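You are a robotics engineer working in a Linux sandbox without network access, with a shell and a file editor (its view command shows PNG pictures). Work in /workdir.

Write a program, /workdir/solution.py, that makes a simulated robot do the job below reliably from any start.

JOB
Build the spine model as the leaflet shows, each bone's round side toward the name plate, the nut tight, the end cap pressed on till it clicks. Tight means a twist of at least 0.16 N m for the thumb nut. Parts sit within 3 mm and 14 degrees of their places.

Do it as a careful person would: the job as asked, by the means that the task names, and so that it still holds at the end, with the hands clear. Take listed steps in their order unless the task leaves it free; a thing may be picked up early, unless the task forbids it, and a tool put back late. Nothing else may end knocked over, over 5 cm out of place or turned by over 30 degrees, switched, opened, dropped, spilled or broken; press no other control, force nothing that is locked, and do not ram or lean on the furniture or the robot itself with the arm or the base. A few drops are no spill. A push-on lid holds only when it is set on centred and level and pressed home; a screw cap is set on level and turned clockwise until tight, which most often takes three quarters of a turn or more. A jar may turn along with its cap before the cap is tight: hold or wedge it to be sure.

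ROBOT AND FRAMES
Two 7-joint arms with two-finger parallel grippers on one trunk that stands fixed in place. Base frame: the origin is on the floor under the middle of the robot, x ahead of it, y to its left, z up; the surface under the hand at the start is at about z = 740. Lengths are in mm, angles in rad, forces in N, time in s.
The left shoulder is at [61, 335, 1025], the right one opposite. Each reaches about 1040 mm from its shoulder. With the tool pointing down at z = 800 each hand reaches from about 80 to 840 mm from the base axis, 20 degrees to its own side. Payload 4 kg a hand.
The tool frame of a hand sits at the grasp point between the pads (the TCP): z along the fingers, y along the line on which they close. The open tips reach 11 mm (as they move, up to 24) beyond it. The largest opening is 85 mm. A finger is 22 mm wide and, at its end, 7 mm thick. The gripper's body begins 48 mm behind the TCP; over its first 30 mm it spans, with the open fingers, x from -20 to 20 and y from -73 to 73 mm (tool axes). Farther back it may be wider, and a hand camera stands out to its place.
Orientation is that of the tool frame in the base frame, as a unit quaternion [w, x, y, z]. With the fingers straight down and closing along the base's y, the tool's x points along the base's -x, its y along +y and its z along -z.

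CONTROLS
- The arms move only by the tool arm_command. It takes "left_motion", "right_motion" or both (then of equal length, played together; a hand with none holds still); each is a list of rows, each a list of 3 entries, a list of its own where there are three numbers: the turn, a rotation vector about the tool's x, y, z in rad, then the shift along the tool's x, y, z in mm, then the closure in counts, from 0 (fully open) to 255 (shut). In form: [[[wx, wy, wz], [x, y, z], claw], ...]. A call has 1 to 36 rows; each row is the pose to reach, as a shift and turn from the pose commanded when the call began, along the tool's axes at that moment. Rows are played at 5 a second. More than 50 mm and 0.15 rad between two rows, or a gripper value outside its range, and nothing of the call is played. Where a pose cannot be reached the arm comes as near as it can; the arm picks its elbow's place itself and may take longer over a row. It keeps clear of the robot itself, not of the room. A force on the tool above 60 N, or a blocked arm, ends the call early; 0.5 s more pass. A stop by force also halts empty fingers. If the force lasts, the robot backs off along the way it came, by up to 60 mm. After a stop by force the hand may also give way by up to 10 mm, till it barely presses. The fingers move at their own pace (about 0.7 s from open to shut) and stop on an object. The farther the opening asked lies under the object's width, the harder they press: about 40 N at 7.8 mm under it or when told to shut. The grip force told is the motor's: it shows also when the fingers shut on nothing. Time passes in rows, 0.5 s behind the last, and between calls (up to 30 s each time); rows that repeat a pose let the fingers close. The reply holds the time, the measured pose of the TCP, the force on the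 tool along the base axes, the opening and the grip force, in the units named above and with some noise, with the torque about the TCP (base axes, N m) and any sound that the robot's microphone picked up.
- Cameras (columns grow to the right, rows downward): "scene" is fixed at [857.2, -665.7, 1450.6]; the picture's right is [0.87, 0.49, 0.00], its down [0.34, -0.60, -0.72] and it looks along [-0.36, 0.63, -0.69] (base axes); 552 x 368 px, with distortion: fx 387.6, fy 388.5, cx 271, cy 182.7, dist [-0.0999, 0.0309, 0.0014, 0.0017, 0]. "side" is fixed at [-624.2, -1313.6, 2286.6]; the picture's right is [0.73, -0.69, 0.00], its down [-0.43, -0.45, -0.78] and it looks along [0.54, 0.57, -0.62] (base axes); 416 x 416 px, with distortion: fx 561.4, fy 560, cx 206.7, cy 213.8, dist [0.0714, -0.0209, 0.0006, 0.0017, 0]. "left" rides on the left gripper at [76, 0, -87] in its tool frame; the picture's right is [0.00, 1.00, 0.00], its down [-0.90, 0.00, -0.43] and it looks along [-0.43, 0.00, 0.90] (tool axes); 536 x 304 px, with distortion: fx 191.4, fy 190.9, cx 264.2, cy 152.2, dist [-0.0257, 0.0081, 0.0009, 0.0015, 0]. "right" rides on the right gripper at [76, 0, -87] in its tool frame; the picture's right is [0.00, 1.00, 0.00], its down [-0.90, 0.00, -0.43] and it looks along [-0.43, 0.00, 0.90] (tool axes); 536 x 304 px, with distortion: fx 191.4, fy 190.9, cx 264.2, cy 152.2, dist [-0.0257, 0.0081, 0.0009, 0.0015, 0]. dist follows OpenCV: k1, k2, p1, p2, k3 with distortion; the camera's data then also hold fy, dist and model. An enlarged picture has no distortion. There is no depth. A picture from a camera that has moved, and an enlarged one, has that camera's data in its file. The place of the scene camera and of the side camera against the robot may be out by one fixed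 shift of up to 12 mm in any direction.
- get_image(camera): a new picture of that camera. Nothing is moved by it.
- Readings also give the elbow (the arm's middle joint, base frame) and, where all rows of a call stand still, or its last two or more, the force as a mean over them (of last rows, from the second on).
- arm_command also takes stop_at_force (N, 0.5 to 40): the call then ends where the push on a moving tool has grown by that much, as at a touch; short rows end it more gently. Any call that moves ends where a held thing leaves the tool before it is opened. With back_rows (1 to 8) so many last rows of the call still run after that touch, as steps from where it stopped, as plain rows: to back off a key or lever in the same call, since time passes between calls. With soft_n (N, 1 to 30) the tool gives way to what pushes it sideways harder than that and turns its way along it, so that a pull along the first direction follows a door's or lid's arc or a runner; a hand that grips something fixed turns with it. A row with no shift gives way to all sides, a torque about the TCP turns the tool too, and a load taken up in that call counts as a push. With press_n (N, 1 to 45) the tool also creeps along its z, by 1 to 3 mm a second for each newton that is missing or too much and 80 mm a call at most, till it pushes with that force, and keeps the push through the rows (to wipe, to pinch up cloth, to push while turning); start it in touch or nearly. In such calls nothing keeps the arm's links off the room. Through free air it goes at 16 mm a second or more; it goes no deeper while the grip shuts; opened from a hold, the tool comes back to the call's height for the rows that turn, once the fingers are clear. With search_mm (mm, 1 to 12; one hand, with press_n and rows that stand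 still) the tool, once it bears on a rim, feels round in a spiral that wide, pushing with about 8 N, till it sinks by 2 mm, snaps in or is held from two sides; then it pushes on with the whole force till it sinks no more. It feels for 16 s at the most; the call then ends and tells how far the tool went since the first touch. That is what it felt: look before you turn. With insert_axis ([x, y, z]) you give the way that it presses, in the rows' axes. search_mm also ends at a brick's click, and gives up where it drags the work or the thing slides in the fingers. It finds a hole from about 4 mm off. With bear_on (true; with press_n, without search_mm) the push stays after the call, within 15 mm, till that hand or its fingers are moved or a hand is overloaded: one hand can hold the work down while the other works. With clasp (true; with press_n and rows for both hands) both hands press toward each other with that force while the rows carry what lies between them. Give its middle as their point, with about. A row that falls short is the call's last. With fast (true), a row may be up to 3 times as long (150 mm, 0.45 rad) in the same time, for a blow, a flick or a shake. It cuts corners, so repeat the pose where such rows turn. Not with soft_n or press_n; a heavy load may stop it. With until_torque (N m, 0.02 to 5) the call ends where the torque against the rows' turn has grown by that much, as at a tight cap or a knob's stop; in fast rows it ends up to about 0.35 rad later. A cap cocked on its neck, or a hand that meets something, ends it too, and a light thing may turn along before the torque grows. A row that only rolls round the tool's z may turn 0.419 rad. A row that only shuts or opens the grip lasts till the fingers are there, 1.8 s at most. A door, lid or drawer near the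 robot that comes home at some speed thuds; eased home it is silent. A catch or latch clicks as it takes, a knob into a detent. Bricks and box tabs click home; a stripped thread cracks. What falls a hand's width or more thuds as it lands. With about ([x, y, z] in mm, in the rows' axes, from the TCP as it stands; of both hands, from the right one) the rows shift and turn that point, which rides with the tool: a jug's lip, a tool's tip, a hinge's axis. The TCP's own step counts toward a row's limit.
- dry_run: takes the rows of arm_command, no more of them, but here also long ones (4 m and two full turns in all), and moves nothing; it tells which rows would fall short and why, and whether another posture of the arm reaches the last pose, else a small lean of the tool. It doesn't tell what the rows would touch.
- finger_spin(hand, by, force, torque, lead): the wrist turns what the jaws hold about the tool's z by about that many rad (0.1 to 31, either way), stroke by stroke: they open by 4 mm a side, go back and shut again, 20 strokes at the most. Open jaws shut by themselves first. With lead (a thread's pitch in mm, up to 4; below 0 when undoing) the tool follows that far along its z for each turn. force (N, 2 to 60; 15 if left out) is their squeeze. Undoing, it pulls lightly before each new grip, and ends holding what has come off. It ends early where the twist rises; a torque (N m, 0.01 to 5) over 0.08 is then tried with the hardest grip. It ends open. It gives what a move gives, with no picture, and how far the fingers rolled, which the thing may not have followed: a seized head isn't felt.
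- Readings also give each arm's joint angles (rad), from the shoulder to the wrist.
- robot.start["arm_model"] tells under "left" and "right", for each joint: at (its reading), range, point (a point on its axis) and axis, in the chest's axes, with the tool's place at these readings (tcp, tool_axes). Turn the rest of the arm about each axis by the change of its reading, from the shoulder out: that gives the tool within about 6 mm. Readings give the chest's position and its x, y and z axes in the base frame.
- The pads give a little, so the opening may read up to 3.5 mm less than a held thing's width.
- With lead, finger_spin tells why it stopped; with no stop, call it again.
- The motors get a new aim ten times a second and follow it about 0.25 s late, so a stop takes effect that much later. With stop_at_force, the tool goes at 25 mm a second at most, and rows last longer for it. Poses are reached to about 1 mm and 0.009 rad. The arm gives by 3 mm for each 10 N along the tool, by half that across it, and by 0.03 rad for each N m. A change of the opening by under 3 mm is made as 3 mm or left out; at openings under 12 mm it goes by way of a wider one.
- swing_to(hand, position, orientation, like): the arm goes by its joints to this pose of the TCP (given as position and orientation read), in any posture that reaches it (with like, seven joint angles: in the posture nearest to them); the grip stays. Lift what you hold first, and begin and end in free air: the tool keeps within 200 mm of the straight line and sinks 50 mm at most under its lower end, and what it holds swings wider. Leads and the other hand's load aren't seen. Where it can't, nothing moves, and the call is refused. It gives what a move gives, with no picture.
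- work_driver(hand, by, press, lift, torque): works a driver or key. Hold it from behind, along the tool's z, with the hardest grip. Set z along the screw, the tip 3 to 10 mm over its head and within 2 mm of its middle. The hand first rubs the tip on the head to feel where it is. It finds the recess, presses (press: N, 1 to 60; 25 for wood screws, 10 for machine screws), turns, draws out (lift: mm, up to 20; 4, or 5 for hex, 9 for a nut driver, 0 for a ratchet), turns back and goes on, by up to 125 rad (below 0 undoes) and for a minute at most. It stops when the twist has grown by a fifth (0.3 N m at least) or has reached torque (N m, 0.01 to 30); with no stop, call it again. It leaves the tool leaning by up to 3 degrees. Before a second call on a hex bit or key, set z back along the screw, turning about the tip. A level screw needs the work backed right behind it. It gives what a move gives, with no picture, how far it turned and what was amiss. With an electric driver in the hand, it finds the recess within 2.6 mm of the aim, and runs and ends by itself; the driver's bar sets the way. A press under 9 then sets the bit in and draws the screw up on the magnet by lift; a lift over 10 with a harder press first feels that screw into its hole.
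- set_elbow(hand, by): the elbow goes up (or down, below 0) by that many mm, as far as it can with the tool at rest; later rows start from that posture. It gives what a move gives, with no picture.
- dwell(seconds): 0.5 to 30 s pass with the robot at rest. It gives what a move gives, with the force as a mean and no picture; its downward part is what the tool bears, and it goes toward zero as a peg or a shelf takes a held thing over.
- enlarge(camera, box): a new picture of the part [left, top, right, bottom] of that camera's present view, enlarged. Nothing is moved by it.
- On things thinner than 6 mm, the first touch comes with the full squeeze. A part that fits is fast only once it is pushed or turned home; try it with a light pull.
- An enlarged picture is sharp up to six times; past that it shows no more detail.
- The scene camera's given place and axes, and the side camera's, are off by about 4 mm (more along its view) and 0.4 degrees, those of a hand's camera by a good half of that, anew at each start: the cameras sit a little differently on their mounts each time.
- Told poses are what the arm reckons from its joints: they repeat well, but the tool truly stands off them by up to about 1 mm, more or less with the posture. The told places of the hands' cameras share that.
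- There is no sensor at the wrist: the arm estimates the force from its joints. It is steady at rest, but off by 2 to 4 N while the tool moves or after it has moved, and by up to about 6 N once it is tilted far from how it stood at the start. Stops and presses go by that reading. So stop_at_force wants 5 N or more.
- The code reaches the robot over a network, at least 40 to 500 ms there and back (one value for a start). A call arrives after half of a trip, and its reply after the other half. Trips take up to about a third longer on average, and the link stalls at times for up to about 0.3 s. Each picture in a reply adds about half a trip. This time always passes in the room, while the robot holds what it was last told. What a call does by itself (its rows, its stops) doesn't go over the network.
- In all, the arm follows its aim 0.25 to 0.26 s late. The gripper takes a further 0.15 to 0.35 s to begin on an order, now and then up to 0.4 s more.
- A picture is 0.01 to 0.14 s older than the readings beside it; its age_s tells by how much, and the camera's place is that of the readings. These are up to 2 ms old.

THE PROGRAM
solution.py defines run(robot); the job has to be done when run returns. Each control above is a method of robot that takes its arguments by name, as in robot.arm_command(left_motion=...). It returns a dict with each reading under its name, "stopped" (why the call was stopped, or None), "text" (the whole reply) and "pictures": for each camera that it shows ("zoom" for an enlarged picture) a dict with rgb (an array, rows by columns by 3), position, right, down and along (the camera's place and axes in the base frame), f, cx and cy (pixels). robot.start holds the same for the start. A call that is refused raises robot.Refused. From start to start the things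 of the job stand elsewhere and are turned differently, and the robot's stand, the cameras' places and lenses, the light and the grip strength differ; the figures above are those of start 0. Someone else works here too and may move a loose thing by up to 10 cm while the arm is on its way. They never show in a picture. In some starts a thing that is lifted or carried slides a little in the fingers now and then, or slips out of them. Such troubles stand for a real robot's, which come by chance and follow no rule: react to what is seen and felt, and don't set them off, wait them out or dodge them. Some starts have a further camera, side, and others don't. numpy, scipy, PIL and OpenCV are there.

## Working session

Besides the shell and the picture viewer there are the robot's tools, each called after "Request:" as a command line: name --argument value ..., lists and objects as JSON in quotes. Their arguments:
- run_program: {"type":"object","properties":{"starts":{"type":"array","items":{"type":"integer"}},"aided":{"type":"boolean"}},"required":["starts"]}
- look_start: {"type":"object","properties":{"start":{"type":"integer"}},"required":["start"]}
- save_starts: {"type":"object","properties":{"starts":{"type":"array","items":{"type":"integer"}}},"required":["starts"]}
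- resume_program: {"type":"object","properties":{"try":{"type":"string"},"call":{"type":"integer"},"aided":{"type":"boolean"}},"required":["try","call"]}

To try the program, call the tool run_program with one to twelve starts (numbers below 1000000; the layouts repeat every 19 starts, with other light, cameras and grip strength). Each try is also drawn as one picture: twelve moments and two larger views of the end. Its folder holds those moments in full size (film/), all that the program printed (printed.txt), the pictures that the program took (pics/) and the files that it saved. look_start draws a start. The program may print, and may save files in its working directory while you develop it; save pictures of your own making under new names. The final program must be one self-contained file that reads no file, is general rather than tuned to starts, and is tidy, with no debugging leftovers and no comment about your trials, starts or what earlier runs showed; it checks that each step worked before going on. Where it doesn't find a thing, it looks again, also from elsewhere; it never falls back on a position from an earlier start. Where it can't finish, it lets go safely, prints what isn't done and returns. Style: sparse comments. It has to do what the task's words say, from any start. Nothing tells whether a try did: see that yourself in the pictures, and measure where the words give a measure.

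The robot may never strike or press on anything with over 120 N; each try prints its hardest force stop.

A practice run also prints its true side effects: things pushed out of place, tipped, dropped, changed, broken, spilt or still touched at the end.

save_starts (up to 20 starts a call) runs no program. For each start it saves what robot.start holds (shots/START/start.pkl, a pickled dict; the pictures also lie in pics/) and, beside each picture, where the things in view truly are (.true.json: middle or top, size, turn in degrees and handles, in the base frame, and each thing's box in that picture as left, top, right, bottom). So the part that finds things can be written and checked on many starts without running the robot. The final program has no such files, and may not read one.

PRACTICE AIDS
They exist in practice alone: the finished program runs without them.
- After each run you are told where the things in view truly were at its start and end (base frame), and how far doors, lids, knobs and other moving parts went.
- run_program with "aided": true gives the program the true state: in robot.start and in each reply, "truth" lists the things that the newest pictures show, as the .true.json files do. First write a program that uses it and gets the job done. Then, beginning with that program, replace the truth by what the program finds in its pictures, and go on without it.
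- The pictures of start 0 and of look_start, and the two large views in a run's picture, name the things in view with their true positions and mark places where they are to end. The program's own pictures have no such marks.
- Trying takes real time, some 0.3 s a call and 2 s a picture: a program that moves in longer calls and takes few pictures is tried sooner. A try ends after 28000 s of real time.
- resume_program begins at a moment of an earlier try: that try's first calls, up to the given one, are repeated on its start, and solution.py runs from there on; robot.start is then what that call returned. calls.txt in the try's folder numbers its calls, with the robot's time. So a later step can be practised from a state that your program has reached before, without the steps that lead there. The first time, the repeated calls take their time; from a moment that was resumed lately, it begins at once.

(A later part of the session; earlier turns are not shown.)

```bash
cd /workdir && cat src/e_plan.py src/f_scene.py
```

```text
# ---------------------------------------------------------------- planning

LEAST_ROOM, TRAVEL_ROOM = 0.5, 15.0
WORK_AREA = np.array([[330, -470, 0], [760, 470, 1150]])


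def free_room(centres, radii, prisms):
    """The gap of every sphere; the arm's links and the hand's body are given extra room."""
    radii = radii + np.where(radii > 44, 12.0, np.where(radii > 15, 3.0, 0.0))
    return np.concatenate([gaps(centres[i:i + 200], radii, prisms) for i in range(0, len(centres), 200)])


def hand_room(poses, hand, prisms):
    return free_room(hand[:, :3] @ poses[:, :3, :3].transpose(0, 2, 1) + poses[:, None, :3, 3], hand[:, 3], prisms)


class Planner:
    """Finds postures and ways that keep clear of the room, the parts and the other arm."""

    def __init__(self, arms):
        self.arms = arms
        self.whim = 0.0  # chance added to the costs, so that a step that failed is done in another way

    def other(self, arm):
        return self.arms[1 - self.arms.index(arm)]

    def clearance(self, arm, q, prisms, hand):
        centres, radii = arm.spheres(q, hand)
        others, other_radii = self.other(arm).spheres(self.other(arm).resting, hand_spheres(OPEN))
        big, wide = radii > 15, other_radii > 7
        between_arms = norm(centres[:, big, None] - others[0, wide]) - radii[big, None] - other_radii[wide]
        tool = centres[:, :len(hand)]
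        column = np.clip(tool, [*arm.points[0, :2], 0], arm.points[0] + 140 * UP)
        own = norm(tool - column) - hand[:, 3] - 75
        return np.minimum.reduce([free_room(centres, radii, prisms).min(1), between_arms.min((1, 2)) - 45, own.min(1)])

    def reach(self, arm, ways, prisms, hands, start=None):
        """For ways of equally many poses, with the hand as given for each: their costs and first postures."""
        ways = np.asarray(ways)
        costs, starts = np.full(len(ways), np.inf), np.zeros((len(ways), 7))
        index, tightness = np.arange(len(ways)), np.zeros(len(ways))
        for k, hand in reversed(list(enumerate(hands))):
            room = hand_room(ways[index, k], hand, prisms)
            tightness[index] = np.maximum(tightness[index], (1 - room / np.where(hand[:, 3] > 10, 10, 3)).max(1))
            index = index[room.min(1) > LEAST_ROOM]
            if not len(index):
                return costs, starts
        which, first = arm.postures(ways[index, 0])
        index, q, slack = index[which], first, arm.slack(first)
        for k, hand in enumerate(hands):
            if len(q):
                q, reached = arm.solve(ways[index, k], q, 5)
                clear = reached & (self.clearance(arm, q, prisms, hand[hand[:, 3] > 15]) > LEAST_ROOM)
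                slack = np.where(clear, np.minimum(slack, arm.slack(q)), -1)
                index, first, q, slack = (v[slack > 0] for v in (index, first, q, slack))
        if len(q):
            travel = np.abs(first - (arm.joints if start is None else start))
            elbow = arm.chain(first)[2][:, 3, 2]
            cost = (0.5 * travel.max(1) + 0.1 * travel.sum(1) + 4 * np.maximum(0, 0.25 - slack)
                    + np.maximum(0, 1250 - elbow) / 200 + 1.5 * tightness[index]
                    + RANDOM.uniform(0, self.whim, len(q)))
            for i in np.argsort(-cost):
                costs[index[i]], starts[index[i]] = cost[i], first[i]
        return costs, starts

    def route(self, arm, goal, prisms, level, leeway):
        """Postures to pass on the way to the goal; the way may be narrow only near its two ends.

        A load may be kept level, and within the work area and that leeway from the ends.
        """
        ends, hand = np.array([arm.joints, goal]), arm.hand
        places, (first, last), _, _ = arm.chain(ends)
        up = first[2]
        if level and last[2] @ up < 0.97:
            return None
        end_rooms = self.clearance(arm, ends, prisms, hand) - 1.5
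        low, high = places.min(0) - 20, places.max(0) + 20
        if leeway:
            low, high = np.clip(WORK_AREA[0], low - leeway, low), np.clip(WORK_AREA[1], high, high + leeway)

        def passable(a, b):
            q = np.linspace(a, b, int(norm(b - a) / 0.025) + 3)
            p, R, _, _ = arm.chain(q)
            if level and (R[:, 2] @ up).min() < 0.95 or leeway and ((p < low) | (p > high)).any():
                return False
            needed = np.minimum(TRAVEL_ROOM, (end_rooms + 0.12 * norm(p[:, None] - places)).min(1))
            return all((self.clearance(arm, q[k], prisms, hand) >= needed[k]).all()
                       for k in (slice(len(q) // 8, None, len(q) // 4 + 1), slice(None)))

        if passable(*ends):
            return [goal]
        trees = [[[ends[0]]], [[goal]]]
        for attempt in range(600):
            side = attempt % 2
            path = trees[side][RANDOM.integers(len(trees[side])) if attempt > 8 else 0]
            if attempt % 4 < 2:
                p, R, _, _ = arm.chain(path[-1])
                lift = RANDOM.uniform([-120, -120, 0], [60, 120, 1180 - min(p[0, 2], 1100)]) * RANDOM.uniform(0.2, 1)
                via, place, axes = path[-1], p[0] + lift, R[0]
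            else:
                via = path[-1] + RANDOM.uniform() * (ends[1 - side] - path[-1])
                via += RANDOM.normal(size=7) * RANDOM.uniform(0.1, 0.3 + attempt / 600)
                p, R, _, _ = arm.chain(via)
                place, axes = p[0], levelled(R[0], up) if level else R[0]
            via = arm.solve(frame(np.clip(place, low + 15, high - 15) if leeway else place, axes), via[None], 8)[0][0]
            if arm.slack(via) < 0 or not passable(path[-1], via):
                continue
            trees[side].append(path + [via])
            for rest in sorted(trees[1 - side], key=lambda r: 0.3 * len(r) + norm(r[-1] - via))[:3]:
                if passable(via, rest[-1]):
                    whole = path + [via] + rest[::-1]
                    return self.shortened(whole[::-1] if side else whole, passable)
        return None

    @staticmethod
    def shortened(path, passable):
        kept, at = [], 0
        while at < len(path) - 1:
            at = next((k for k in range(len(path) - 1, at + 1, -1) if passable(path[at], path[k])), at + 1)
            kept.append(path[at])
        return kept

    def travel(self, arm, goal, T, prisms):
        """Swings to the pose T in the posture goal, in legs short enough to be foreseen."""
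        cares = [(True, 60), (False, 60), (False, 300)] * (len(arm.load) > 0) + [(False, None)]
        route = next(filter(None, (self.route(arm, goal, prisms, *care) for care in cares)), None)
        if not route:
            raise Trouble(f"there is no clear way for the {arm.name} arm")
        legs, last = [], arm.joints
        for via in route:
            legs += list(np.linspace(last, via, int(np.abs(via - last).max()) + 2)[1:])
            last = via
        for q in legs[:-1]:
            arm.swing(q)
        arm.swing(goal, T)


# ---------------------------------------------------------------- the workplace

SURE = 0.35


class Thing:
    def __init__(self, shape, pose):
        self.shape, self.pose, self.failures, self.trail = shape, pose, 0, []

    @property
    def middle(self):
        return apply(self.pose, self.shape.middle)

    @property
    def stations(self):
        """The ways in which it may be laid down, the most useful first."""
        return self.shape.stations[:None if lean_of(self.pose) > 0.9 else 1]


class Scene:
    """Where the stand, the board and the parts are."""

    def __init__(self):
        self.stand = self.board = self.leaflet = None
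        self.loose, self.stack, self.mirages = [], [], []

    @property
    def tip(self):
        return shifted(self.stand, ROD_LENGTH * UP)

    @property
    def stack_height(self):
        return sum(shape.height for shape in self.stack)

    def seat(self, shape):
        """Where the part comes to rest when it is put on the rod next."""
        height = {NUT: ROD_LENGTH - 5.5, CAP: ROD_LENGTH + 8.3}.get(shape, self.stack_height + shape.height)
        return shifted(self.stand, height * UP)

    def drop(self, shape):
        """How far the part goes down from where it meets the rod's tip."""
        return self.tip[2, 3] + shape.height - self.seat(shape)[2, 3]

    def floors(self):
        rims = [prism(self.board @ frame([0, y, 0]), (150, 5.5), self.board[2, 3] + RIM_HEIGHT)
                for y in (-365, 365)]
        return [prism(frame(), (3000, 3000), TABLE_Z), prism(self.board, (150, 370), self.board[2, 3]), *rims,
                prism(self.stand @ frame([8, 0, 0]), (65, 75), self.stand[2, 3])]

    def level(self, points, radius=0.0):
        """The highest ground within the radius of each point; within is all round if it is below zero."""
        points = np.atleast_2d(points) * [1, 1, 0] - 1000 * UP
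        return np.max([np.where(gaps(points, radius, [floor]) < 0, floor[-1], 0) for floor in self.floors()], 0)

    def prisms(self, without=None):
        """All obstacles: the post, the walls to the left and behind, the leaning leaflet, and the work."""
        found = [prism(frame(), (0, 0), 2500, 50)]
        if self.board is None:
            return found + [prism(frame([750, 0, 0]), (500, 900), 1050), prism(frame([1500, 0, 0]), (500, 900), 2500),
                            prism(frame([0, 1075, 0]), (2000, 500), 2500)]
        found += [prism(self.leaflet @ frame([200 + x, 0, 0]), (200, 220), TABLE_Z + z)
                  for x, z in ((-1, 24), (14, 50), (29, 85), (49, 130), (75, 190), (110, 280))]
        found += [prism(self.board @ frame([880, 0, 0]), (500, 2000), 2500),
                  prism(self.board @ frame([0, 1210, 0]), (2000, 500), 2500), prism(self.stand, (4, 4), self.tip[2, 3])]
        heights = np.cumsum([shape.height for shape in self.stack])
        things = [Thing(shape, shifted(self.stand, z * UP)) for shape, z in zip(self.stack, heights)] + self.loose
        return found + self.floors() + [p for t in things if t is not without for p in t.shape.prisms(t.pose)]

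    def find_stand(self, shots, near):
        z, found = TABLE_Z + BOARD_HEIGHT + BASE_HEIGHT, []
        for shot in shots:
            seeds = [frame(shot.eye + ray * (shot.eye[2] - z)) @ turn @ frame([-25, 0, 0])
                     for ray in shot.blobs(90, 3) for turn in turns(24)]
            if seeds:
                rough = fit([shot], STAND, seeds, [18, 18, 0, 0, 0, 0.12], 5000)
                found.append(fit([shot], STAND, rough.pose, [4, 4, 0, 0, 0, 0.04]) if rough.score > 0.1 else rough)
        best = max(found, key=lambda f: f.score, default=None)
        if best is None or best.score < SURE:
            raise Trouble("the stand is not to be seen")
        self.stand = fit(near, STAND, best.pose, [3, 3, 0, 0, 0, 0.03], 500).pose
        if self.board is None:
            board = fit(shots, BOARD, self.stand @ frame([58, 0, -BASE_HEIGHT]), [30, 30, 0, 0, 0, 0.02]).pose
            self.board = fit(near, BOARD, board, [3, 3, 0, 0, 0, 0.005], 500).pose
            self.find_leaflet(shots[:3])

    def find_leaflet(self, shots):
        found = [fit(shots, LEAFLET, self.board @ frame([190, y, -BOARD_HEIGHT]), [15, 30, 0, 0, 0, 0.06], 2500)
                 for y in range(-250, 401, 50)]
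        self.leaflet = max(found, key=lambda f: f.score * ((inv(self.board) @ f.pose)[0, 3] > 158)).pose

    def resting_on(self, shot, rays, rests, mark):
        """For each ray, these resting poses put where the point mark of the part lies on it."""
        marks = rests[:, :3] @ [*mark, 1]
        ground = self.level(shot.eye + rays * (shot.eye[2] - TABLE_Z - marks[0, 2] - 5))[:, None]
        poses = np.tile(rests, (len(rays), 1, 1, 1))
        places = shot.eye + rays[:, None] * (shot.eye[2] - ground - marks[:, 2])[..., None]
        poses[..., :2, 3] += (places - marks)[..., :2]
        poses[..., 2, 3] += ground
        return poses

    def sightings(self, shot, shapes):
        """Small parts are sought by their colour, upright bones and discs by their hole."""
        holes = shot.blobs(8, 25)
        for shape in shapes:
            if shape.small:
                rests = np.vstack([shape.rests(lean) for lean in shape.leans])
                seeds = self.resting_on(shot, shot.blobs(1.6 * shape.radius, 5, shape), rests, shape.middle)
            else:
                seeds = self.resting_on(shot, holes, shape.rests(0), [0, 0, 0])
            if not len(seeds):
                continue
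            scores = match([shot], shape, seeds.reshape(-1, 4, 4)).reshape(len(seeds), -1)
            for i in np.argsort(-scores.max(1))[:2 if shape.cores else 8]:
                if shape.small or scores[i].max() > 0.12:
                    found = fit([shot], shape, seeds[i, np.argsort(-scores[i])[:8]], [2, 2, 1, 0.1, 0.1, 0.1], 400)
                    yield found.score * shot.alone(shape, found.pose), Thing(shape, found.pose)

    def fallen(self, shot, bone):
        """Sightings of a bone that does not stand upright."""
        rays = shot.clutter(bone, 400)
        for lean in bone.leans[1:] if len(rays) else ():
            seeds = self.resting_on(shot, rays, bone.rests(lean), bone.middle)
            found = search([shot], bone, seeds, [6, 6, 0, 0.12, 0.12, 0.12])
            yield found.score, Thing(bone, found.pose)

    def doubts(self, thing):
        """How often a near look has not borne out a sighting like this one."""
        return sum(other.shape is thing.shape and norm(other.middle - thing.middle) < 15 for other in self.mirages)

    def find_parts(self, shots):
        """Replaces what is known of the loose parts by what the pictures show."""
        wanted = ORDER[len(self.stack):]
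        seen = [s for shot in shots for s in self.sightings(shot, dict.fromkeys(wanted))]
        for bone in wanted[:1]:
            if bone.cores and (self.mirages or max((s for s, t in seen if t.shape is bone), default=0) < 0.45):
                seen += [s for shot in shots for s in self.fallen(shot, bone)]
        fixtures = self.floors()[2:]

        def rank(sighting):
            score, thing = sighting
            doubts = self.doubts(thing) + (gaps(thing.middle - 100 * UP, 4, fixtures) < 0)
            return 0.3 * doubts - score - 0.3 * bool(thing.shape.cores)

        self.loose = []
        for _, thing in sorted((s for s in seen if s[0] > 0.25), key=rank):
            taken = [prism(self.stand, (0, 0), 2000, 20), prism(self.leaflet @ frame([200, 0, 0]), (200, 212), 2000),
                     *(p for other in self.loose for p in other.shape.prisms(shifted(other.pose, 100 * UP)))]
            if thing.shape in wanted and gaps(thing.middle, 3, taken) > 0:
                wanted.remove(thing.shape)
                self.loose.append(thing)

    def grounded(self, shots, shape, found):
        """The fit made again with the part resting on the ground, where that seems to be so."""
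        pose, middle = found.pose, apply(found.pose, shape.middle)
        even = self.level(middle, -shape.radius) == self.level(middle, shape.radius)
        lean = min(shape.leans, key=lambda lean: abs(lean - lean_of(pose))) if shape.small and even else 0
        off, ground = abs(lean - lean_of(pose)), self.level(pose[:3, 3], 6)[0]
        if off < 0.35 and shape.lowest(pose) < ground + 8:
            rest = shifted(shape.resting(leaned(pose, lean)), [*middle[:2], ground])
            firm = fit(shots, shape, rest, [1.5, 1.5, 0, 0, 0, 0.04])
            return firm if firm.snug > found.snug - 0.06 or off < (0.12 if even else 0.06) else found
        if shape.cores and lean_of(pose) > 0.9:
            ray, underside = middle - shots[0].eye, shape.underside(pose)
            hover = (underside[:, 2] - self.level(underside, -3)).min()
            return fit(shots, shape, shifted(pose, -hover * ray / ray[2]), [2, 2, 0, 0.06, 0.06, 0.06])
        return found

    def measure(self, thing, shots):
        """Takes the part's pose from near pictures. Tells whether they show it."""
        shape, seeds = thing.shape, [thing.pose]
        for rests in map(shape.rests, shape.leans if len(shape.leans) > 1 else ()):
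            rests[:, :3, 3] = thing.middle - rests[:, :3, :3] @ shape.middle
            seeds += np.array_split(rests, min(len(rests), 4) if shape.small else 1)
        fits = [search(shots, shape, poses, [4, 4, 2.5, 0.15, 0.15, 0.12]) for poses in seeds]
        best = max(fits, key=lambda found: found.snug + found.score + 0.08 * (lean_of(found.pose) < 0.35))
        if shape is NUT and lean_of(best.pose) < 0.35 and fits[-1].score > 0.76 * best.score:
            best = fits[-1]  # the boss of an upturned nut shows only faintly from above
        pose, score, _ = self.grounded(shots, shape, best)
        rivals = [match(shots, other, pose[None])[0] for other in VERTEBRAE if shape in VERTEBRAE]
        needed = SURE * 0.82 ** min(self.doubts(thing), 2)
        if score * max(shot.alone(shape, pose) for shot in shots) < needed or score < max(rivals, default=0):
            return False
        sunk = self.level(apply(pose, shape.middle), -shape.radius)[0] - shape.lowest(pose)
        thing.pose = shifted(pose, max(0, sunk) * UP)
        return True

    def slides(self, thing):
        """The shifts by which the part can be slid without running into anything."""
        shifts = np.vstack([length * turns(12)[:, :3, 0] for length in (40, 80, 130)])
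        higher = [p for p in self.prisms(thing) if p[-1] > thing.shape.lowest(thing.pose) + 3]
        room = gaps(thing.middle - 100 * UP + np.linspace(0, shifts, 15), thing.shape.radius, higher)
        return shifts[room.min(0) > np.minimum(room[0] - 0.5, 3)]

    def free_spots(self, thing):
        """Level places with room for the part, roomy and near ones first."""
        spots = np.array([[x, y, 0.0] for x in np.arange(330, 720, 30) for y in np.arange(-480, 481, 30)])
        spots = np.vstack([spots + self.board[1, 3] * np.array([0, 1, 0]), thing.middle])
        spots[:, 2] = self.level(spots, thing.shape.radius + 8)
        flat = spots[:, 2] == self.level(spots, -thing.shape.radius - 8)
        others = [p for p in self.prisms(thing) if p[-1] > self.board[2, 3] + 12 or p[5] > 0]
        room = gaps(spots - 100 * UP, thing.shape.radius, others)
        cost = norm((spots - thing.middle)[:, :2]) + 0.7 * np.abs(spots[:, 0] - 520) - 3 * np.minimum(room, 70)
        chosen = []
        for i in np.argsort(cost):
            if flat[i] and room[i] > 12 and all(norm(spots[i] - spot) > 70 for spot in chosen):
                chosen.append(spots[i])
        return chosen
```

```bash
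cd /workdir && cat src/g_grip.py
```

```text
# ---------------------------------------------------------------- grips
# A grip is the tool's pose in the part's frame. The rod has to pass the hand, so most grips are slanted.

Grip = namedtuple("Grip", "tool width cost")
Plan = namedtuple("Plan", "cost arm thing grip posture aside")
PITCHES = np.radians([-15, 0, 15, 30, 45, 52, 58, 64, -35, -48])
PLAY, SQUEEZE, SAFE_FALL = 10.0, 8.0, 12.0
BY_COST = attrgetter("cost")


def grips(shape, pose):
    found = []
    up, count = (UP, 7) if lean_of(pose) < 0.9 else (pose[2, :3], None)
    for hold in shape.holds:
        across = np.array(hold.across)
        askew = abs(pose[2, :3] @ across)
        if askew > 0.5 or hold.side is not None and pose[2, :3] @ hold.side < 0.7:
            continue
        ahead = unit(np.cross(across, up))
        for pitch in PITCHES[:count if hold.slants else 3]:
            R = np.array([ahead, across, np.cross(ahead, across)]).T @ slant(0, pitch)
            for share in (1, 0.6) if hold.width > BLADE or R[0, 2] < -0.4 else ():
                depth, sin = share * hold.depth, abs(np.sin(pitch))
                from_edge = min(11, depth / (2 * sin + 1e-6))
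                from_tip = (depth - from_edge * sin) / np.cos(pitch)
                tcp = hold.middle + R @ [np.sign(pitch) * (11 - from_edge), 0, from_tip - tip_reach(hold.width)]
                cost = abs(pitch - 0.3) + 2 * askew + 3 * (1 - share) + hold.cost
                found.append(Grip(frame(tcp, R), hold.width, cost))
    return found


def above(T):
    """The pose from which the fingers come down beside the part."""
    across = T[:3, 1]
    return shifted(T, 60 * unit(UP - across[2] * across))


def ahead_of(T):
    return unit((T[:3, 0] + T[:3, 2]) * [1, 1, 0])


def picking_way(T):
    return [above(T), T, T]


def picking_hands(width):
    return [hand_spheres(w) for w in (width + PLAY, width + PLAY, width)]


def laid(shape, station, grip):
    """The part at rest in this station, or just so much higher that the hand clears the ground.

    A round part is turned so that the fingers close level.
    """
    pose = shape.resting(station @ yawed(np.arctan2(*grip.tool[:2, 1]) * shape.small))
    room = hand_room((pose @ grip.tool)[None], np.vstack(picking_hands(grip.width)), [prism(frame(), (3000, 3000), 0)])
    return shifted(pose, max(0, LEAST_ROOM + 0.1 - room.min()) * UP)


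def threading_way(T, drop, radius):
    """Two places to look at the rod from, the way down along it to T, and the way off."""
    over, ahead = shifted(T, (drop + 12) * UP), ahead_of(T)
    views = [shifted(over, side * np.cross(UP, ahead) - (radius + 25) * ahead) for side in (50, -50)]
    return [*views, over, shifted(T, drop / 2 * UP), T, T, T @ frame([0, 0, -55])]


def threading_hands(width):
    return [hand_spheres(width)] * 5 + [hand_spheres(width + PLAY)] * 2


class Chooser:
    """Chooses the hand and the grip for a part, and where to lay it if it has to be taken anew."""

    def __init__(self, planner, scene):
        self.planner, self.scene = planner, scene

    def threading(self, arm, thing, grip, start=None):
        """The cost, the way and the first posture for putting a part that is held so on the rod."""
        shape, seat, drop = thing.shape, self.scene.seat(thing.shape), self.scene.drop(thing.shape)
        ways = [threading_way(seat @ turn @ grip.tool, drop, shape.radius) for turn in turns(shape.turns)]
        costs, postures = self.planner.reach(arm, ways, self.scene.prisms(thing), threading_hands(grip.width), start)
        best = np.argmin(costs)
        return costs[best] + 3 * max(0, -ways[best][0][2, 0]), ways[best], postures[best]

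    def viewing(self, plan):
        """Two places near the grip to look at the part from, the first posture and the opening."""
        T, prisms = plan.thing.pose @ plan.grip.tool, self.scene.prisms(plan.thing)
        across, ahead, here = T[:3, 1], ahead_of(T), np.zeros(3)
        pairs = [(28 * across, -28 * across), (50 * across, here), (-50 * across, here),
                 (-45 * ahead, here), (45 * ahead, here), (here, here)]
        ways = [[shifted(above(T), d) for d in pair] + picking_way(T) for pair in pairs]
        options = []
        for extra, width in ((0, OPEN), (0.7, plan.grip.width + PLAY)):
            hands = [hand_spheres(width)] * 2 + picking_hands(plan.grip.width)
            costs, postures = self.planner.reach(plan.arm, ways, prisms, hands)
            costs += extra + np.array([0, 0.6, 0.6, 0.9, 0.9, 4])
            options += [(cost, way[:2], posture, width) for cost, way, posture in zip(costs, ways, postures)]
        return min(options, key=lambda option: option[0])[1:]

    def pickings(self, thing, pose, offered, arms):
        """Plans for taking the part from this pose with one of these grips, the best first."""
        plans, prisms = [], self.scene.prisms(thing)
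        for width in {grip.width for grip in offered}:
            alike = [grip for grip in offered if grip.width == width]
            ways = [picking_way(pose @ grip.tool) for grip in alike]
            for arm in arms:
                costs, postures = self.planner.reach(arm, ways, prisms, picking_hands(width))
                plans += [Plan(cost + grip.cost, arm, thing, grip, posture, None)
                          for cost, grip, posture in zip(costs, alike, postures) if np.isfinite(cost)]
        return sorted(plans, key=BY_COST)

    def direct(self, thing, pose, arms):
        """The best plan that takes the part from this pose straight to the rod, if there is one."""
        seat, prisms, best = self.scene.seat(thing.shape), self.scene.prisms(thing), None

        def passes_rod(grip):
            if grip.width <= BLADE or grip.tool[2, 2] > -0.4:
                return False
            poses = seat @ turns(min(thing.shape.turns, 4)) @ grip.tool
            return hand_room(poses, hand_spheres(grip.width), prisms).min(1).max() > LEAST_ROOM

        plans = self.pickings(thing, pose, list(filter(passes_rod, grips(thing.shape, pose))), arms)
        for tried, plan in enumerate(plans[:40]):
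            if best and (tried > 8 or plan.cost + 0.8 > best.cost):
                break
            cost = plan.cost + 0.5 * self.threading(plan.arm, thing, plan.grip, plan.posture)[0]
            if cost < (best.cost if best else np.inf):
                best = plan._replace(cost=cost)
        return best

    def laying(self, arm, thing, grip, poses):
        """The costs and first postures for laying the part down in these poses."""
        ways = [picking_way(pose @ grip.tool) for pose in poses]
        return self.planner.reach(arm, ways, self.scene.prisms(thing), picking_hands(grip.width))

    def laying_place(self, arm, thing, grip, wished):
        """The wished pose or, failing that, any other in which the part can be laid down, and the posture."""
        rests = [laid(thing.shape, station, grip) for station in thing.stations]
        choices = [frame(spot) @ turns(12) @ rest for rest in rests if thing.shape.lowest(rest) < SAFE_FALL
                   for spot in self.scene.free_spots(thing)[:8]]
        for poses in choices if wished is None else [[wished]] + choices:
            costs, postures = self.laying(arm, thing, grip, poses)
            if np.isfinite(costs.min()):
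                return poses[np.argmin(costs)], postures[np.argmin(costs)]
        raise Trouble(f"there is no place to lay the {thing.shape.name} down")

    def regrips(self, thing, pose, station, arms):
        """Plans that take the part from this pose and lay it down in the station, the best first."""
        shape, spots = thing.shape, self.scene.free_spots(thing)[:8]
        offered = [grip for grip in grips(shape, pose) if shape.lowest(laid(shape, station, grip)) < SAFE_FALL]
        plans = self.pickings(thing, pose, offered, arms)
        for spot in spots if plans else []:
            options = []
            for plan in plans[:6] + plans[6::len(plans) // 10 + 1]:
                rest = laid(shape, station, plan.grip)
                poses = frame(spot) @ turns(12) @ rest
                costs, postures = self.laying(plan.arm, thing, plan.grip, poses)
                costs += plan.cost + 0.4 * np.abs(postures - plan.posture).max(1) + 0.3 * shape.lowest(rest)
                options.append([plan._replace(cost=cost, aside=aside) for cost, aside in zip(costs, poses)])
            best = [min(same_turn, key=BY_COST) for same_turn in zip(*options)]
            yield from sorted((plan for plan in best if np.isfinite(plan.cost)), key=BY_COST)

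    def by_regrip(self, thing, pose, arms, stations):
        """A plan that lays the part down where and how it is easier to take, or so that it tips onto a better side."""
        both = self.planner.arms
        for k, station in enumerate(stations):
            for plan in islice(self.regrips(thing, pose, station, arms), 12 if k else None):
                tips, aside = abs(station[2, 1]) > 0.5, plan.aside
                if tips or self.direct(thing, aside, both) or self.by_regrip(thing, aside, both, stations[:k]):
                    return plan
        return None

    def dragging(self, thing):
        """Options for the shut fingers to draw the part by its top to where it can be gripped."""
        x, y, *_, top = thing.shape.prisms(thing.pose)[0]
        touches = [frame([x, y, top], slant(k * np.pi / 6, pitch)) @ frame([9, 0, -tip_reach(0)])
                   for k in range(12) for pitch in (0.3, 0.6, 0.9)]
        arms, options = self.planner.arms, []
        for shift in self.scene.slides(thing):
            there = shifted(thing.pose, shift)
            helps = self.direct(thing, there, arms) or self.by_regrip(thing, there, arms, thing.stations)
            choice = len(self.pickings(thing, there, grips(thing.shape, there)[::3], arms))
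            tried = sum(norm(thing.middle + shift - place) < 35 for place in thing.trail)
            cost = (0.5 * norm(shift) + shift[0]) / 40 - 6 * bool(helps) - np.log1p(choice) + 4 * tried
            ways = [[shifted(T, d) for d in (45 * UP, 8 * UP, 8 * UP + shift, 45 * UP + shift)] for T in touches]
            options += [(arm, ways, cost) for arm in arms]
        return options

    def only_to_look(self, thing, arms):
        """A plan with a grip in the air, which brings a hand near enough for a good look."""
        aims = [frame(thing.middle + 40 * UP, slant(k * np.pi / 6, pitch)) for k in range(12) for pitch in (0.3, 0.8)]
        offered = [Grip(inv(thing.pose) @ T @ frame([0, 0, -back]), 50.0, back / 40) for T in aims for back in (0, 45)]
        plans = self.pickings(thing, thing.pose, offered, arms)
        return plans[0] if plans else None

    def choose(self, things, arms, roughly=False):
        ways = [lambda thing: self.direct(thing, thing.pose, arms),
                lambda thing: self.by_regrip(thing, thing.pose, arms, thing.stations),
                lambda thing: roughly and self.only_to_look(thing, arms)]
        for make in ways:
            plans = list(filter(None, map(make, things)))
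            if plans:
                return min(plans, key=lambda plan: plan.cost + plan.thing.failures + lean_of(plan.thing.pose))
        raise Beyond(f"no hand can take the {things[0].shape.name} from where it lies")
```

```bash
cd /workdir && cat src/h_job.py
```

```text
# ---------------------------------------------------------------- the job

SURVEY_Z, REST_Z, TOUCH, TWIST, PATIENCE = 1105.0, 1200.0, 7.0, 0.22, 30
DOWNWARD = slant(np.pi, 0)


class Job:
    def __init__(self, robot):
        self.link = Link(robot)
        self.arms = [Arm(self.link, name) for name in ("left", "right")]
        self.planner, self.scene = Planner(self.arms), Scene()
        self.chooser = Chooser(self.planner, self.scene)
        self.held, self.surveys, self.misses = None, 0, 0
        self.knows_table, self.knows_rod, self.missed = False, True, False
        self.tight = self.clicked = False

    @property
    def holding(self):
        return self.held is not None and self.held.arm.holds(self.held.grip.width)

    def travel(self, arm, posture, T):
        self.rest(self.planner.other(arm))
        self.planner.travel(arm, posture, T, self.scene.prisms())

    def rest(self, arm):
        if np.abs(arm.joints - arm.resting).max() > 0.05:
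            self.planner.travel(arm, arm.resting, None, self.scene.prisms())

    def enter(self, options, width):
        """Of the options (arm, ways, their costs), goes to the start of the best way."""
        found = []
        for arm, ways, extras in options:
            costs, postures = self.planner.reach(arm, ways, self.scene.prisms(), [hand_spheres(width)] * len(ways[0]))
            found += [(cost, arm, way, posture) for cost, way, posture in zip(costs + extras, ways, postures)]
        found = [option for option in found if np.isfinite(option[0])]
        if not found:
            raise Trouble("the place is out of reach")
        _, arm, way, posture = min(found, key=lambda option: option[0])
        self.travel(arm, posture, way[0])
        arm.set_width(width)
        arm.go(way[0])
        return arm, way

    def hover(self, arm, x, y, z=SURVEY_Z):
        """Brings the open hand over this place or, failing that, farther out on its own side."""
        steps = np.arange(4)
        ways = [[frame([x, y + 50 * k * arm.side, z], DOWNWARD)] for k in steps]
        self.enter([(arm, ways, 10 * steps)], OPEN)

    def survey(self):
        """Looks over the whole table with both hands, each time from somewhat other places."""
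        wide, near = [], []
        ahead, left = RANDOM.uniform([-110, -120], [0, 120]) * (self.surveys > 0)
        self.surveys += 1
        for arm, y in zip(self.arms, (190, -320)):
            for x in (615, 400):
                self.hover(arm, x + ahead, y + left)
                arm.calibrate()
                wide.append(arm.look([680, 0.8 * y, TABLE_Z], 520))
                places = [(dx, dy) for dx in (-65, 120) for dy in (-150, 150)]
                if self.missed:
                    places += [(305, -150), (305, 150)] * (x > 500) + [(30, 400)] * (y > 0)
                near += [arm.look([x + dx, y + dy, TABLE_Z], 240) for dx, dy in places]
            self.hover(arm, 300, 400 * arm.side, REST_Z)
            arm.resting = arm.joints
        self.scene.find_stand(wide, near)
        self.scene.find_parts(near)
        self.knows_table = True

    def inspect(self, plan):
        arm, thing = plan.arm, plan.thing
        views, posture, width = self.chooser.viewing(plan)
        self.travel(arm, posture, views[0])
        arm.set_width(width)
        return self.scene.measure(thing, arm.looks(views, thing.middle, 2 * thing.shape.radius + 45))

    def fetch(self, shape):
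        things = [thing for thing in self.scene.loose if thing.shape is shape]
        if not things:
            self.knows_table, self.knows_rod, self.missed = False, False, True
            raise Trouble(f"the {shape.name} is not to be seen")
        thing, patience = min(things, key=lambda thing: thing.failures), 3
        try:
            plan = self.chooser.choose(things, self.arms, roughly=True)
            thing, expected = plan.thing, plan.thing.middle
            if not self.inspect(plan):
                patience = 1
                raise Trouble(f"the {shape.name} is not where it was seen")
            if norm(thing.middle - expected) > 14:
                return
            try:
                self.pick(self.chooser.choose([thing], self.arms))
            except Beyond:
                self.drag(thing)
        except Trouble:
            thing.failures += 1
            if thing.failures >= patience:
                self.scene.mirages.append(thing)
                self.knows_table, self.missed = False, True
            raise

    def drag(self, thing):
        arm, way = self.enter(self.chooser.dragging(thing), 0)
        shift = (way[2] - way[1])[:3, 3]
        try:
            if not arm.feel(shifted(way[1], -20 * UP), TOUCH - 1, 22):
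                raise Trouble(f"the {thing.shape.name} is not to be felt")
            arm.press(TOUCH, shift)
            thing.trail.append(thing.middle)
            thing.pose = shifted(thing.pose, shift)
        finally:
            arm.aim = arm.pose
            arm.go(shifted(arm.aim, 45 * UP))

    def pick(self, plan):
        arm, thing, grip = plan.arm, plan.thing, plan.grip
        shape, T = thing.shape, thing.pose @ grip.tool
        arm.set_width(grip.width + PLAY)
        self.travel(arm, plan.posture, above(T))
        try:
            arm.feel(T, TOUCH + 1, 10)
            if apart(arm.pose, T)[0] > 2.5:
                raise Trouble(f"the fingers met something beside the {shape.name}")
            seen = fit([arm.look(thing.middle, 2 * shape.radius + 25)], shape, thing.pose, [2, 2, 0.5, 0, 0, 0.04])
            if not seen.plausible or apart(seen.pose, thing.pose)[0] > 4:
                raise Trouble(f"the {shape.name} is not between the fingers")
            arm.set_width(grip.width - SQUEEZE)
            if not arm.holds(grip.width):
                raise Trouble(f"the fingers did not close properly on the {shape.name}")
        except Trouble:
            arm.set_width(grip.width + PLAY)
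            arm.go(above(T))
            raise
        self.held, self.misses = plan, 0
        self.scene.loose = [other for other in self.scene.loose if other is not thing]
        arm.load = np.c_[apply(inv(grip.tool), shape.balls[:, :3]), shape.balls[:, 3]]
        arm.go(above(T), 25)

    def let_go(self):
        arm, grip = self.held.arm, self.held.grip
        self.held, arm.load = None, arm.load[:0]
        arm.move(shifted(arm.aim, (arm.pose - arm.aim)[2, 3] * UP))
        arm.set_width(grip.width + PLAY)

    def lay_down(self):
        _, arm, thing, grip, _, aside = self.held
        pose, posture = self.chooser.laying_place(arm, thing, grip, aside)
        T = pose @ grip.tool
        self.travel(arm, posture, above(T))
        arm.feel(shifted(T, -3 * UP), TOUCH, 13)
        thing.pose = shifted(pose, (self.scene.level(pose[:3, 3])[0] - thing.shape.lowest(pose)) * UP)
        self.scene.loose.append(thing)
        self.let_go()
        arm.go(above(T))

    def find_rod(self, arm, views):
        scene = self.scene
        if self.tight:
            mark, pose = NUT, shifted(scene.stand, scene.stack_height * UP)
        else:
            mark, pose = rod_shape(ROD_LENGTH - scene.stack_height), scene.tip
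        rod = fit(arm.looks(views, pose[:3, 3] - 10 * UP, 70), mark, pose, [2.5, 2.5, 0.6, 0, 0, 0])
        if rod.score < 0.22 and rod.snug < 0.54:
            self.knows_table = False
            raise Trouble("the rod is not where it was seen")
        scene.stand = shifted(scene.stand, (rod.pose - pose)[:3, 3] * [1, 1, 0])

    def in_hand(self, arm, shape, tool):
        """The grip as it really is."""
        pose = arm.pose @ inv(tool)
        shots = [arm.look(apply(pose, shape.middle), 2 * shape.radius + 25)]
        firm = fit(shots, shape, pose, [1.5, 1.5, 0.5, 0, 0, 0.05 * (shape.turns < 3)])
        free = fit(shots, shape, pose, [3, 3, 2, 0.12, 0.12, 0.08 * (shape.turns < 3)])
        found = free if free.snug > firm.snug + 0.08 else firm
        if not found.plausible:
            raise Trouble(f"the {shape.name} does not sit in the fingers as it should")
        return inv(found.pose) @ arm.pose

    def lower(self, arm, seated, drop):
        """Slides the part down the rod; drop is how far over its seat it meets the tip."""
        def height():
            return arm.pose[2, 3] - seated[2, 3]

        arm.move(shifted(seated, (drop + 4) * UP))
        if drop > 25:
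            arm.move(shifted(seated, (drop - 10) * UP), 2, stop_at_force=TOUCH - 1)
            if height() > drop - 4:
                return False
        for wiggle in (0, 0, 0.05, -0.05):
            aim = frame(seated[:3, 3], yawed(wiggle) @ seated[:3, :3])
            if wiggle:
                arm.move(shifted(aim, (height() + 3) * UP))
            if self.holding:
                arm.feel(shifted(aim, -4 * UP), TOUCH + 60 * abs(wiggle), 11)
            if height() < 4 or not self.holding:
                break
        return height() < 4 and self.holding

    def withdraw(self, arm, over):
        """Draws the part up off the rod again. Tells whether it came free."""
        for _ in range(3):
            if self.holding and arm.pose[2, 3] < over[2, 3] - 6:
                arm.move(over, 8, stop_at_force=TOUCH + 2)
        return self.holding and arm.pose[2, 3] > over[2, 3] - 6

    def mount(self):
        _, arm, thing, grip, _, _ = self.held
        shape, scene = thing.shape, self.scene
        self.misses += 1
        cost, way, posture = self.chooser.threading(arm, thing, grip)
        if not np.isfinite(cost):
            raise Trouble(f"the {shape.name} cannot go on the rod as it is held")
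        self.travel(arm, posture, way[0])
        self.find_rod(arm, way[:2])
        seat = frame(scene.seat(shape)[:3, 3], (way[4] @ inv(grip.tool))[:3, :3])
        seated, drop = seat @ self.in_hand(arm, shape, grip.tool), scene.drop(shape)
        over = shifted(seated, (drop + 12) * UP)
        arm.go(over)
        self.link.heard = ""
        felt = self.lower(arm, seated, drop)
        if not felt and self.withdraw(arm, over):
            raise Trouble(f"the {shape.name} did not go down the rod")
        self.let_go()
        arm.move(arm.aim @ frame([0, 0, -55]))
        if not felt:
            self.knows_table = self.knows_rod = False
            raise Trouble(f"the {shape.name} was lost at the rod")
        seen = fit([arm.look(apply(seat, shape.middle), 2 * shape.radius + 35)], shape, seat, [1, 1, 1, 0, 0, 0.04])
        if seen.score < 0.25 or apart(seen.pose, seat)[0] > 3:
            self.knows_rod = False
            raise Trouble(f"the {shape.name} is not to be seen in its place")
        scene.stack.append(shape)

    def check_rod(self):
        """Looks whether the next part is on the rod after all, and takes it again if it hangs there."""
        scene = self.scene
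        shape = ORDER[len(scene.stack)]
        seat, drop = scene.seat(shape), scene.drop(shape)
        perches = [seat, shifted(seat, max(0, drop - THREAD_LENGTH) * UP), shifted(seat, drop * UP)]
        for perch in perches[:3 if drop > THREAD_LENGTH + 3 else 1]:
            ways = [[frame(perch[:3, 3], slant(k * np.pi / 6 + turn, 0.9)) @ frame([-15, 0, -100]) for turn in (0, 0.4)]
                    for k in range(12)]
            arm, way = self.enter([(arm, ways, 0) for arm in self.arms], OPEN)
            shots = arm.looks(way, apply(perch, shape.middle), 2 * shape.radius + 55)
            seeds = perch @ turns(shape.turns if perch is seat else 36)
            seen = fit(shots, shape, seeds, [2, 2, 2.5, 0.02, 0.02, 0.05])
            if seen.score > SURE and apart(seen.pose, seat)[0] < 4:
                scene.stack.append(shape)
                break
            if seen.score > SURE:
                self.pick(self.chooser.choose([Thing(shape, seen.pose)], self.arms))
                break
        self.knows_rod = True

    def doubt_top(self):
        self.scene.stack.pop()
        self.knows_table = self.knows_rod = False

    def tighten(self):
        scene, options = self.scene, []
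        home = shifted(scene.stand, scene.stack_height * UP)
        centre = home[:3, 3] + (tip_reach(NUT.holds[0].width) - NUT.height - 1) * UP
        for arm in self.arms:
            back = unit((arm.points[1] - centre) * [1, 1, 0])
            ways = [[frame(centre + d, turn[:3, :3] @ DOWNWARD) for d in (55 * back + 30 * UP, 20 * back + 22 * UP, 0)]
                    for turn in turns(12)]
            options.append((arm, ways, 0))
        arm, way = self.enter(options, OPEN)

        def measure(poses):
            shots = []
            for pose in poses:
                arm.go(frame(pose[:3, 3], plumb(arm.aim)))
                if pose is not way[1]:
                    shots.append(arm.look(home[:3, 3], 60))
            nut = fit(shots, NUT, [home, scene.seat(NUT)], [2, 2, 2, 0, 0, 0])
            if nut.score < SURE:
                self.doubt_top()
                raise Trouble("the thumb nut is not to be seen on the rod")
            return nut.pose[:3, 3]

        centre[:2] = measure(way)[:2]
        stopped = None
        for _ in range(6):
            stopped = arm.spin(centre, 4 * np.pi, TWIST)
            if stopped:
                arm.spin(centre, 0.35, 1.4 * TWIST)
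                break
        arm.set_width(OPEN)
        gap = measure(way[::-1])[2] - home[2, 3]
        if "twist" not in str(stopped) or gap > 2.5:
            raise Trouble("the thumb nut is not tight yet")
        self.tight = True

    def press_cap(self):
        top = self.scene.seat(CAP)[:3, 3]
        leans = np.repeat([0, 0.1, 0.2, 0.3], 12)
        poses = [frame(top, slant(k * np.pi / 6, lean)) @ frame([0, 0, -tip_reach(0)]) for k, lean in enumerate(leans)]
        ways = [[shifted(T, 20 * UP), shifted(T, 6 * UP)] for T in poses]
        arm, way = self.enter([(arm, ways, 15 * leans) for arm in self.arms], 0)
        try:
            arm.move(shifted(way[1], -14 * UP), 2, stop_at_force=TOUCH - 1)
            if arm.pose[2, 3] < way[1][2, 3] - 11.5:
                self.doubt_top()
                raise Trouble("the end cap is not to be felt")
            for force in (15, 25, 35, 45, 45):
                arm.press(force)
                if "snap" in self.link.heard or "click" in self.link.heard:
                    self.clicked = True
                    return
            raise Trouble("the end cap did not click")
        finally:
            arm.aim = arm.pose
            arm.go(way[0])

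    def step(self):
        stack = self.scene.stack
        if self.held and not self.holding:
            print(f"The {self.held.thing.shape.name} slipped out of the fingers.")
            self.knows_table = False
            self.knows_rod &= norm((self.held.arm.pose - self.scene.stand)[:2, 3]) > 60
            self.let_go()
        elif self.held and self.held.aside is None and self.knows_table and self.misses < 3:
            self.mount()
        elif self.held:
            self.lay_down()
        elif not self.knows_table:
            self.survey()
        elif not self.knows_rod:
            self.check_rod()
        elif NUT in stack and not self.tight:
            self.tighten()
        elif CAP in stack:
            self.press_cap()
        else:
            self.fetch(ORDER[len(stack)])

    def attempt(self, action, *args):
        try:
            action(*args)
        except (Trouble, ValueError) as why:
            print(f"Trouble: {why}.")
            self.planner.whim = min(self.planner.whim + 0.7, 3)

    def lift(self, arm):
        arm.move(shifted(arm.pose, max(0, SURVEY_Z - arm.pose[2, 3]) * UP))
        arm.resting = arm.joints

    def build(self):
        for arm in self.arms:
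            self.attempt(self.lift, arm)
        steps, reached = 0, 0
        while not self.clicked and steps < PATIENCE:
            steps += 1
            self.attempt(self.step)
            if len(self.scene.stack) > reached:
                steps, reached, self.planner.whim = 0, len(self.scene.stack), 0

    def finish(self):
        """Empties the hands, takes them away from the work and tells what is not done."""
        for _ in range(3):
            if self.held:
                self.attempt(self.lay_down if self.holding else self.let_go)
        for arm in self.arms:
            self.attempt(self.rest, arm)
        left = [shape.name for shape in ORDER[len(self.scene.stack):]]
        if left:
            print("Not on the rod:", ", ".join(left))
        if not self.tight:
            print("The thumb nut is not tight.")
        print("The spine model is built." if self.clicked else "The end cap has not clicked.")


def run(robot):
    job = Job(robot)
    job.build()
    job.finish()
```

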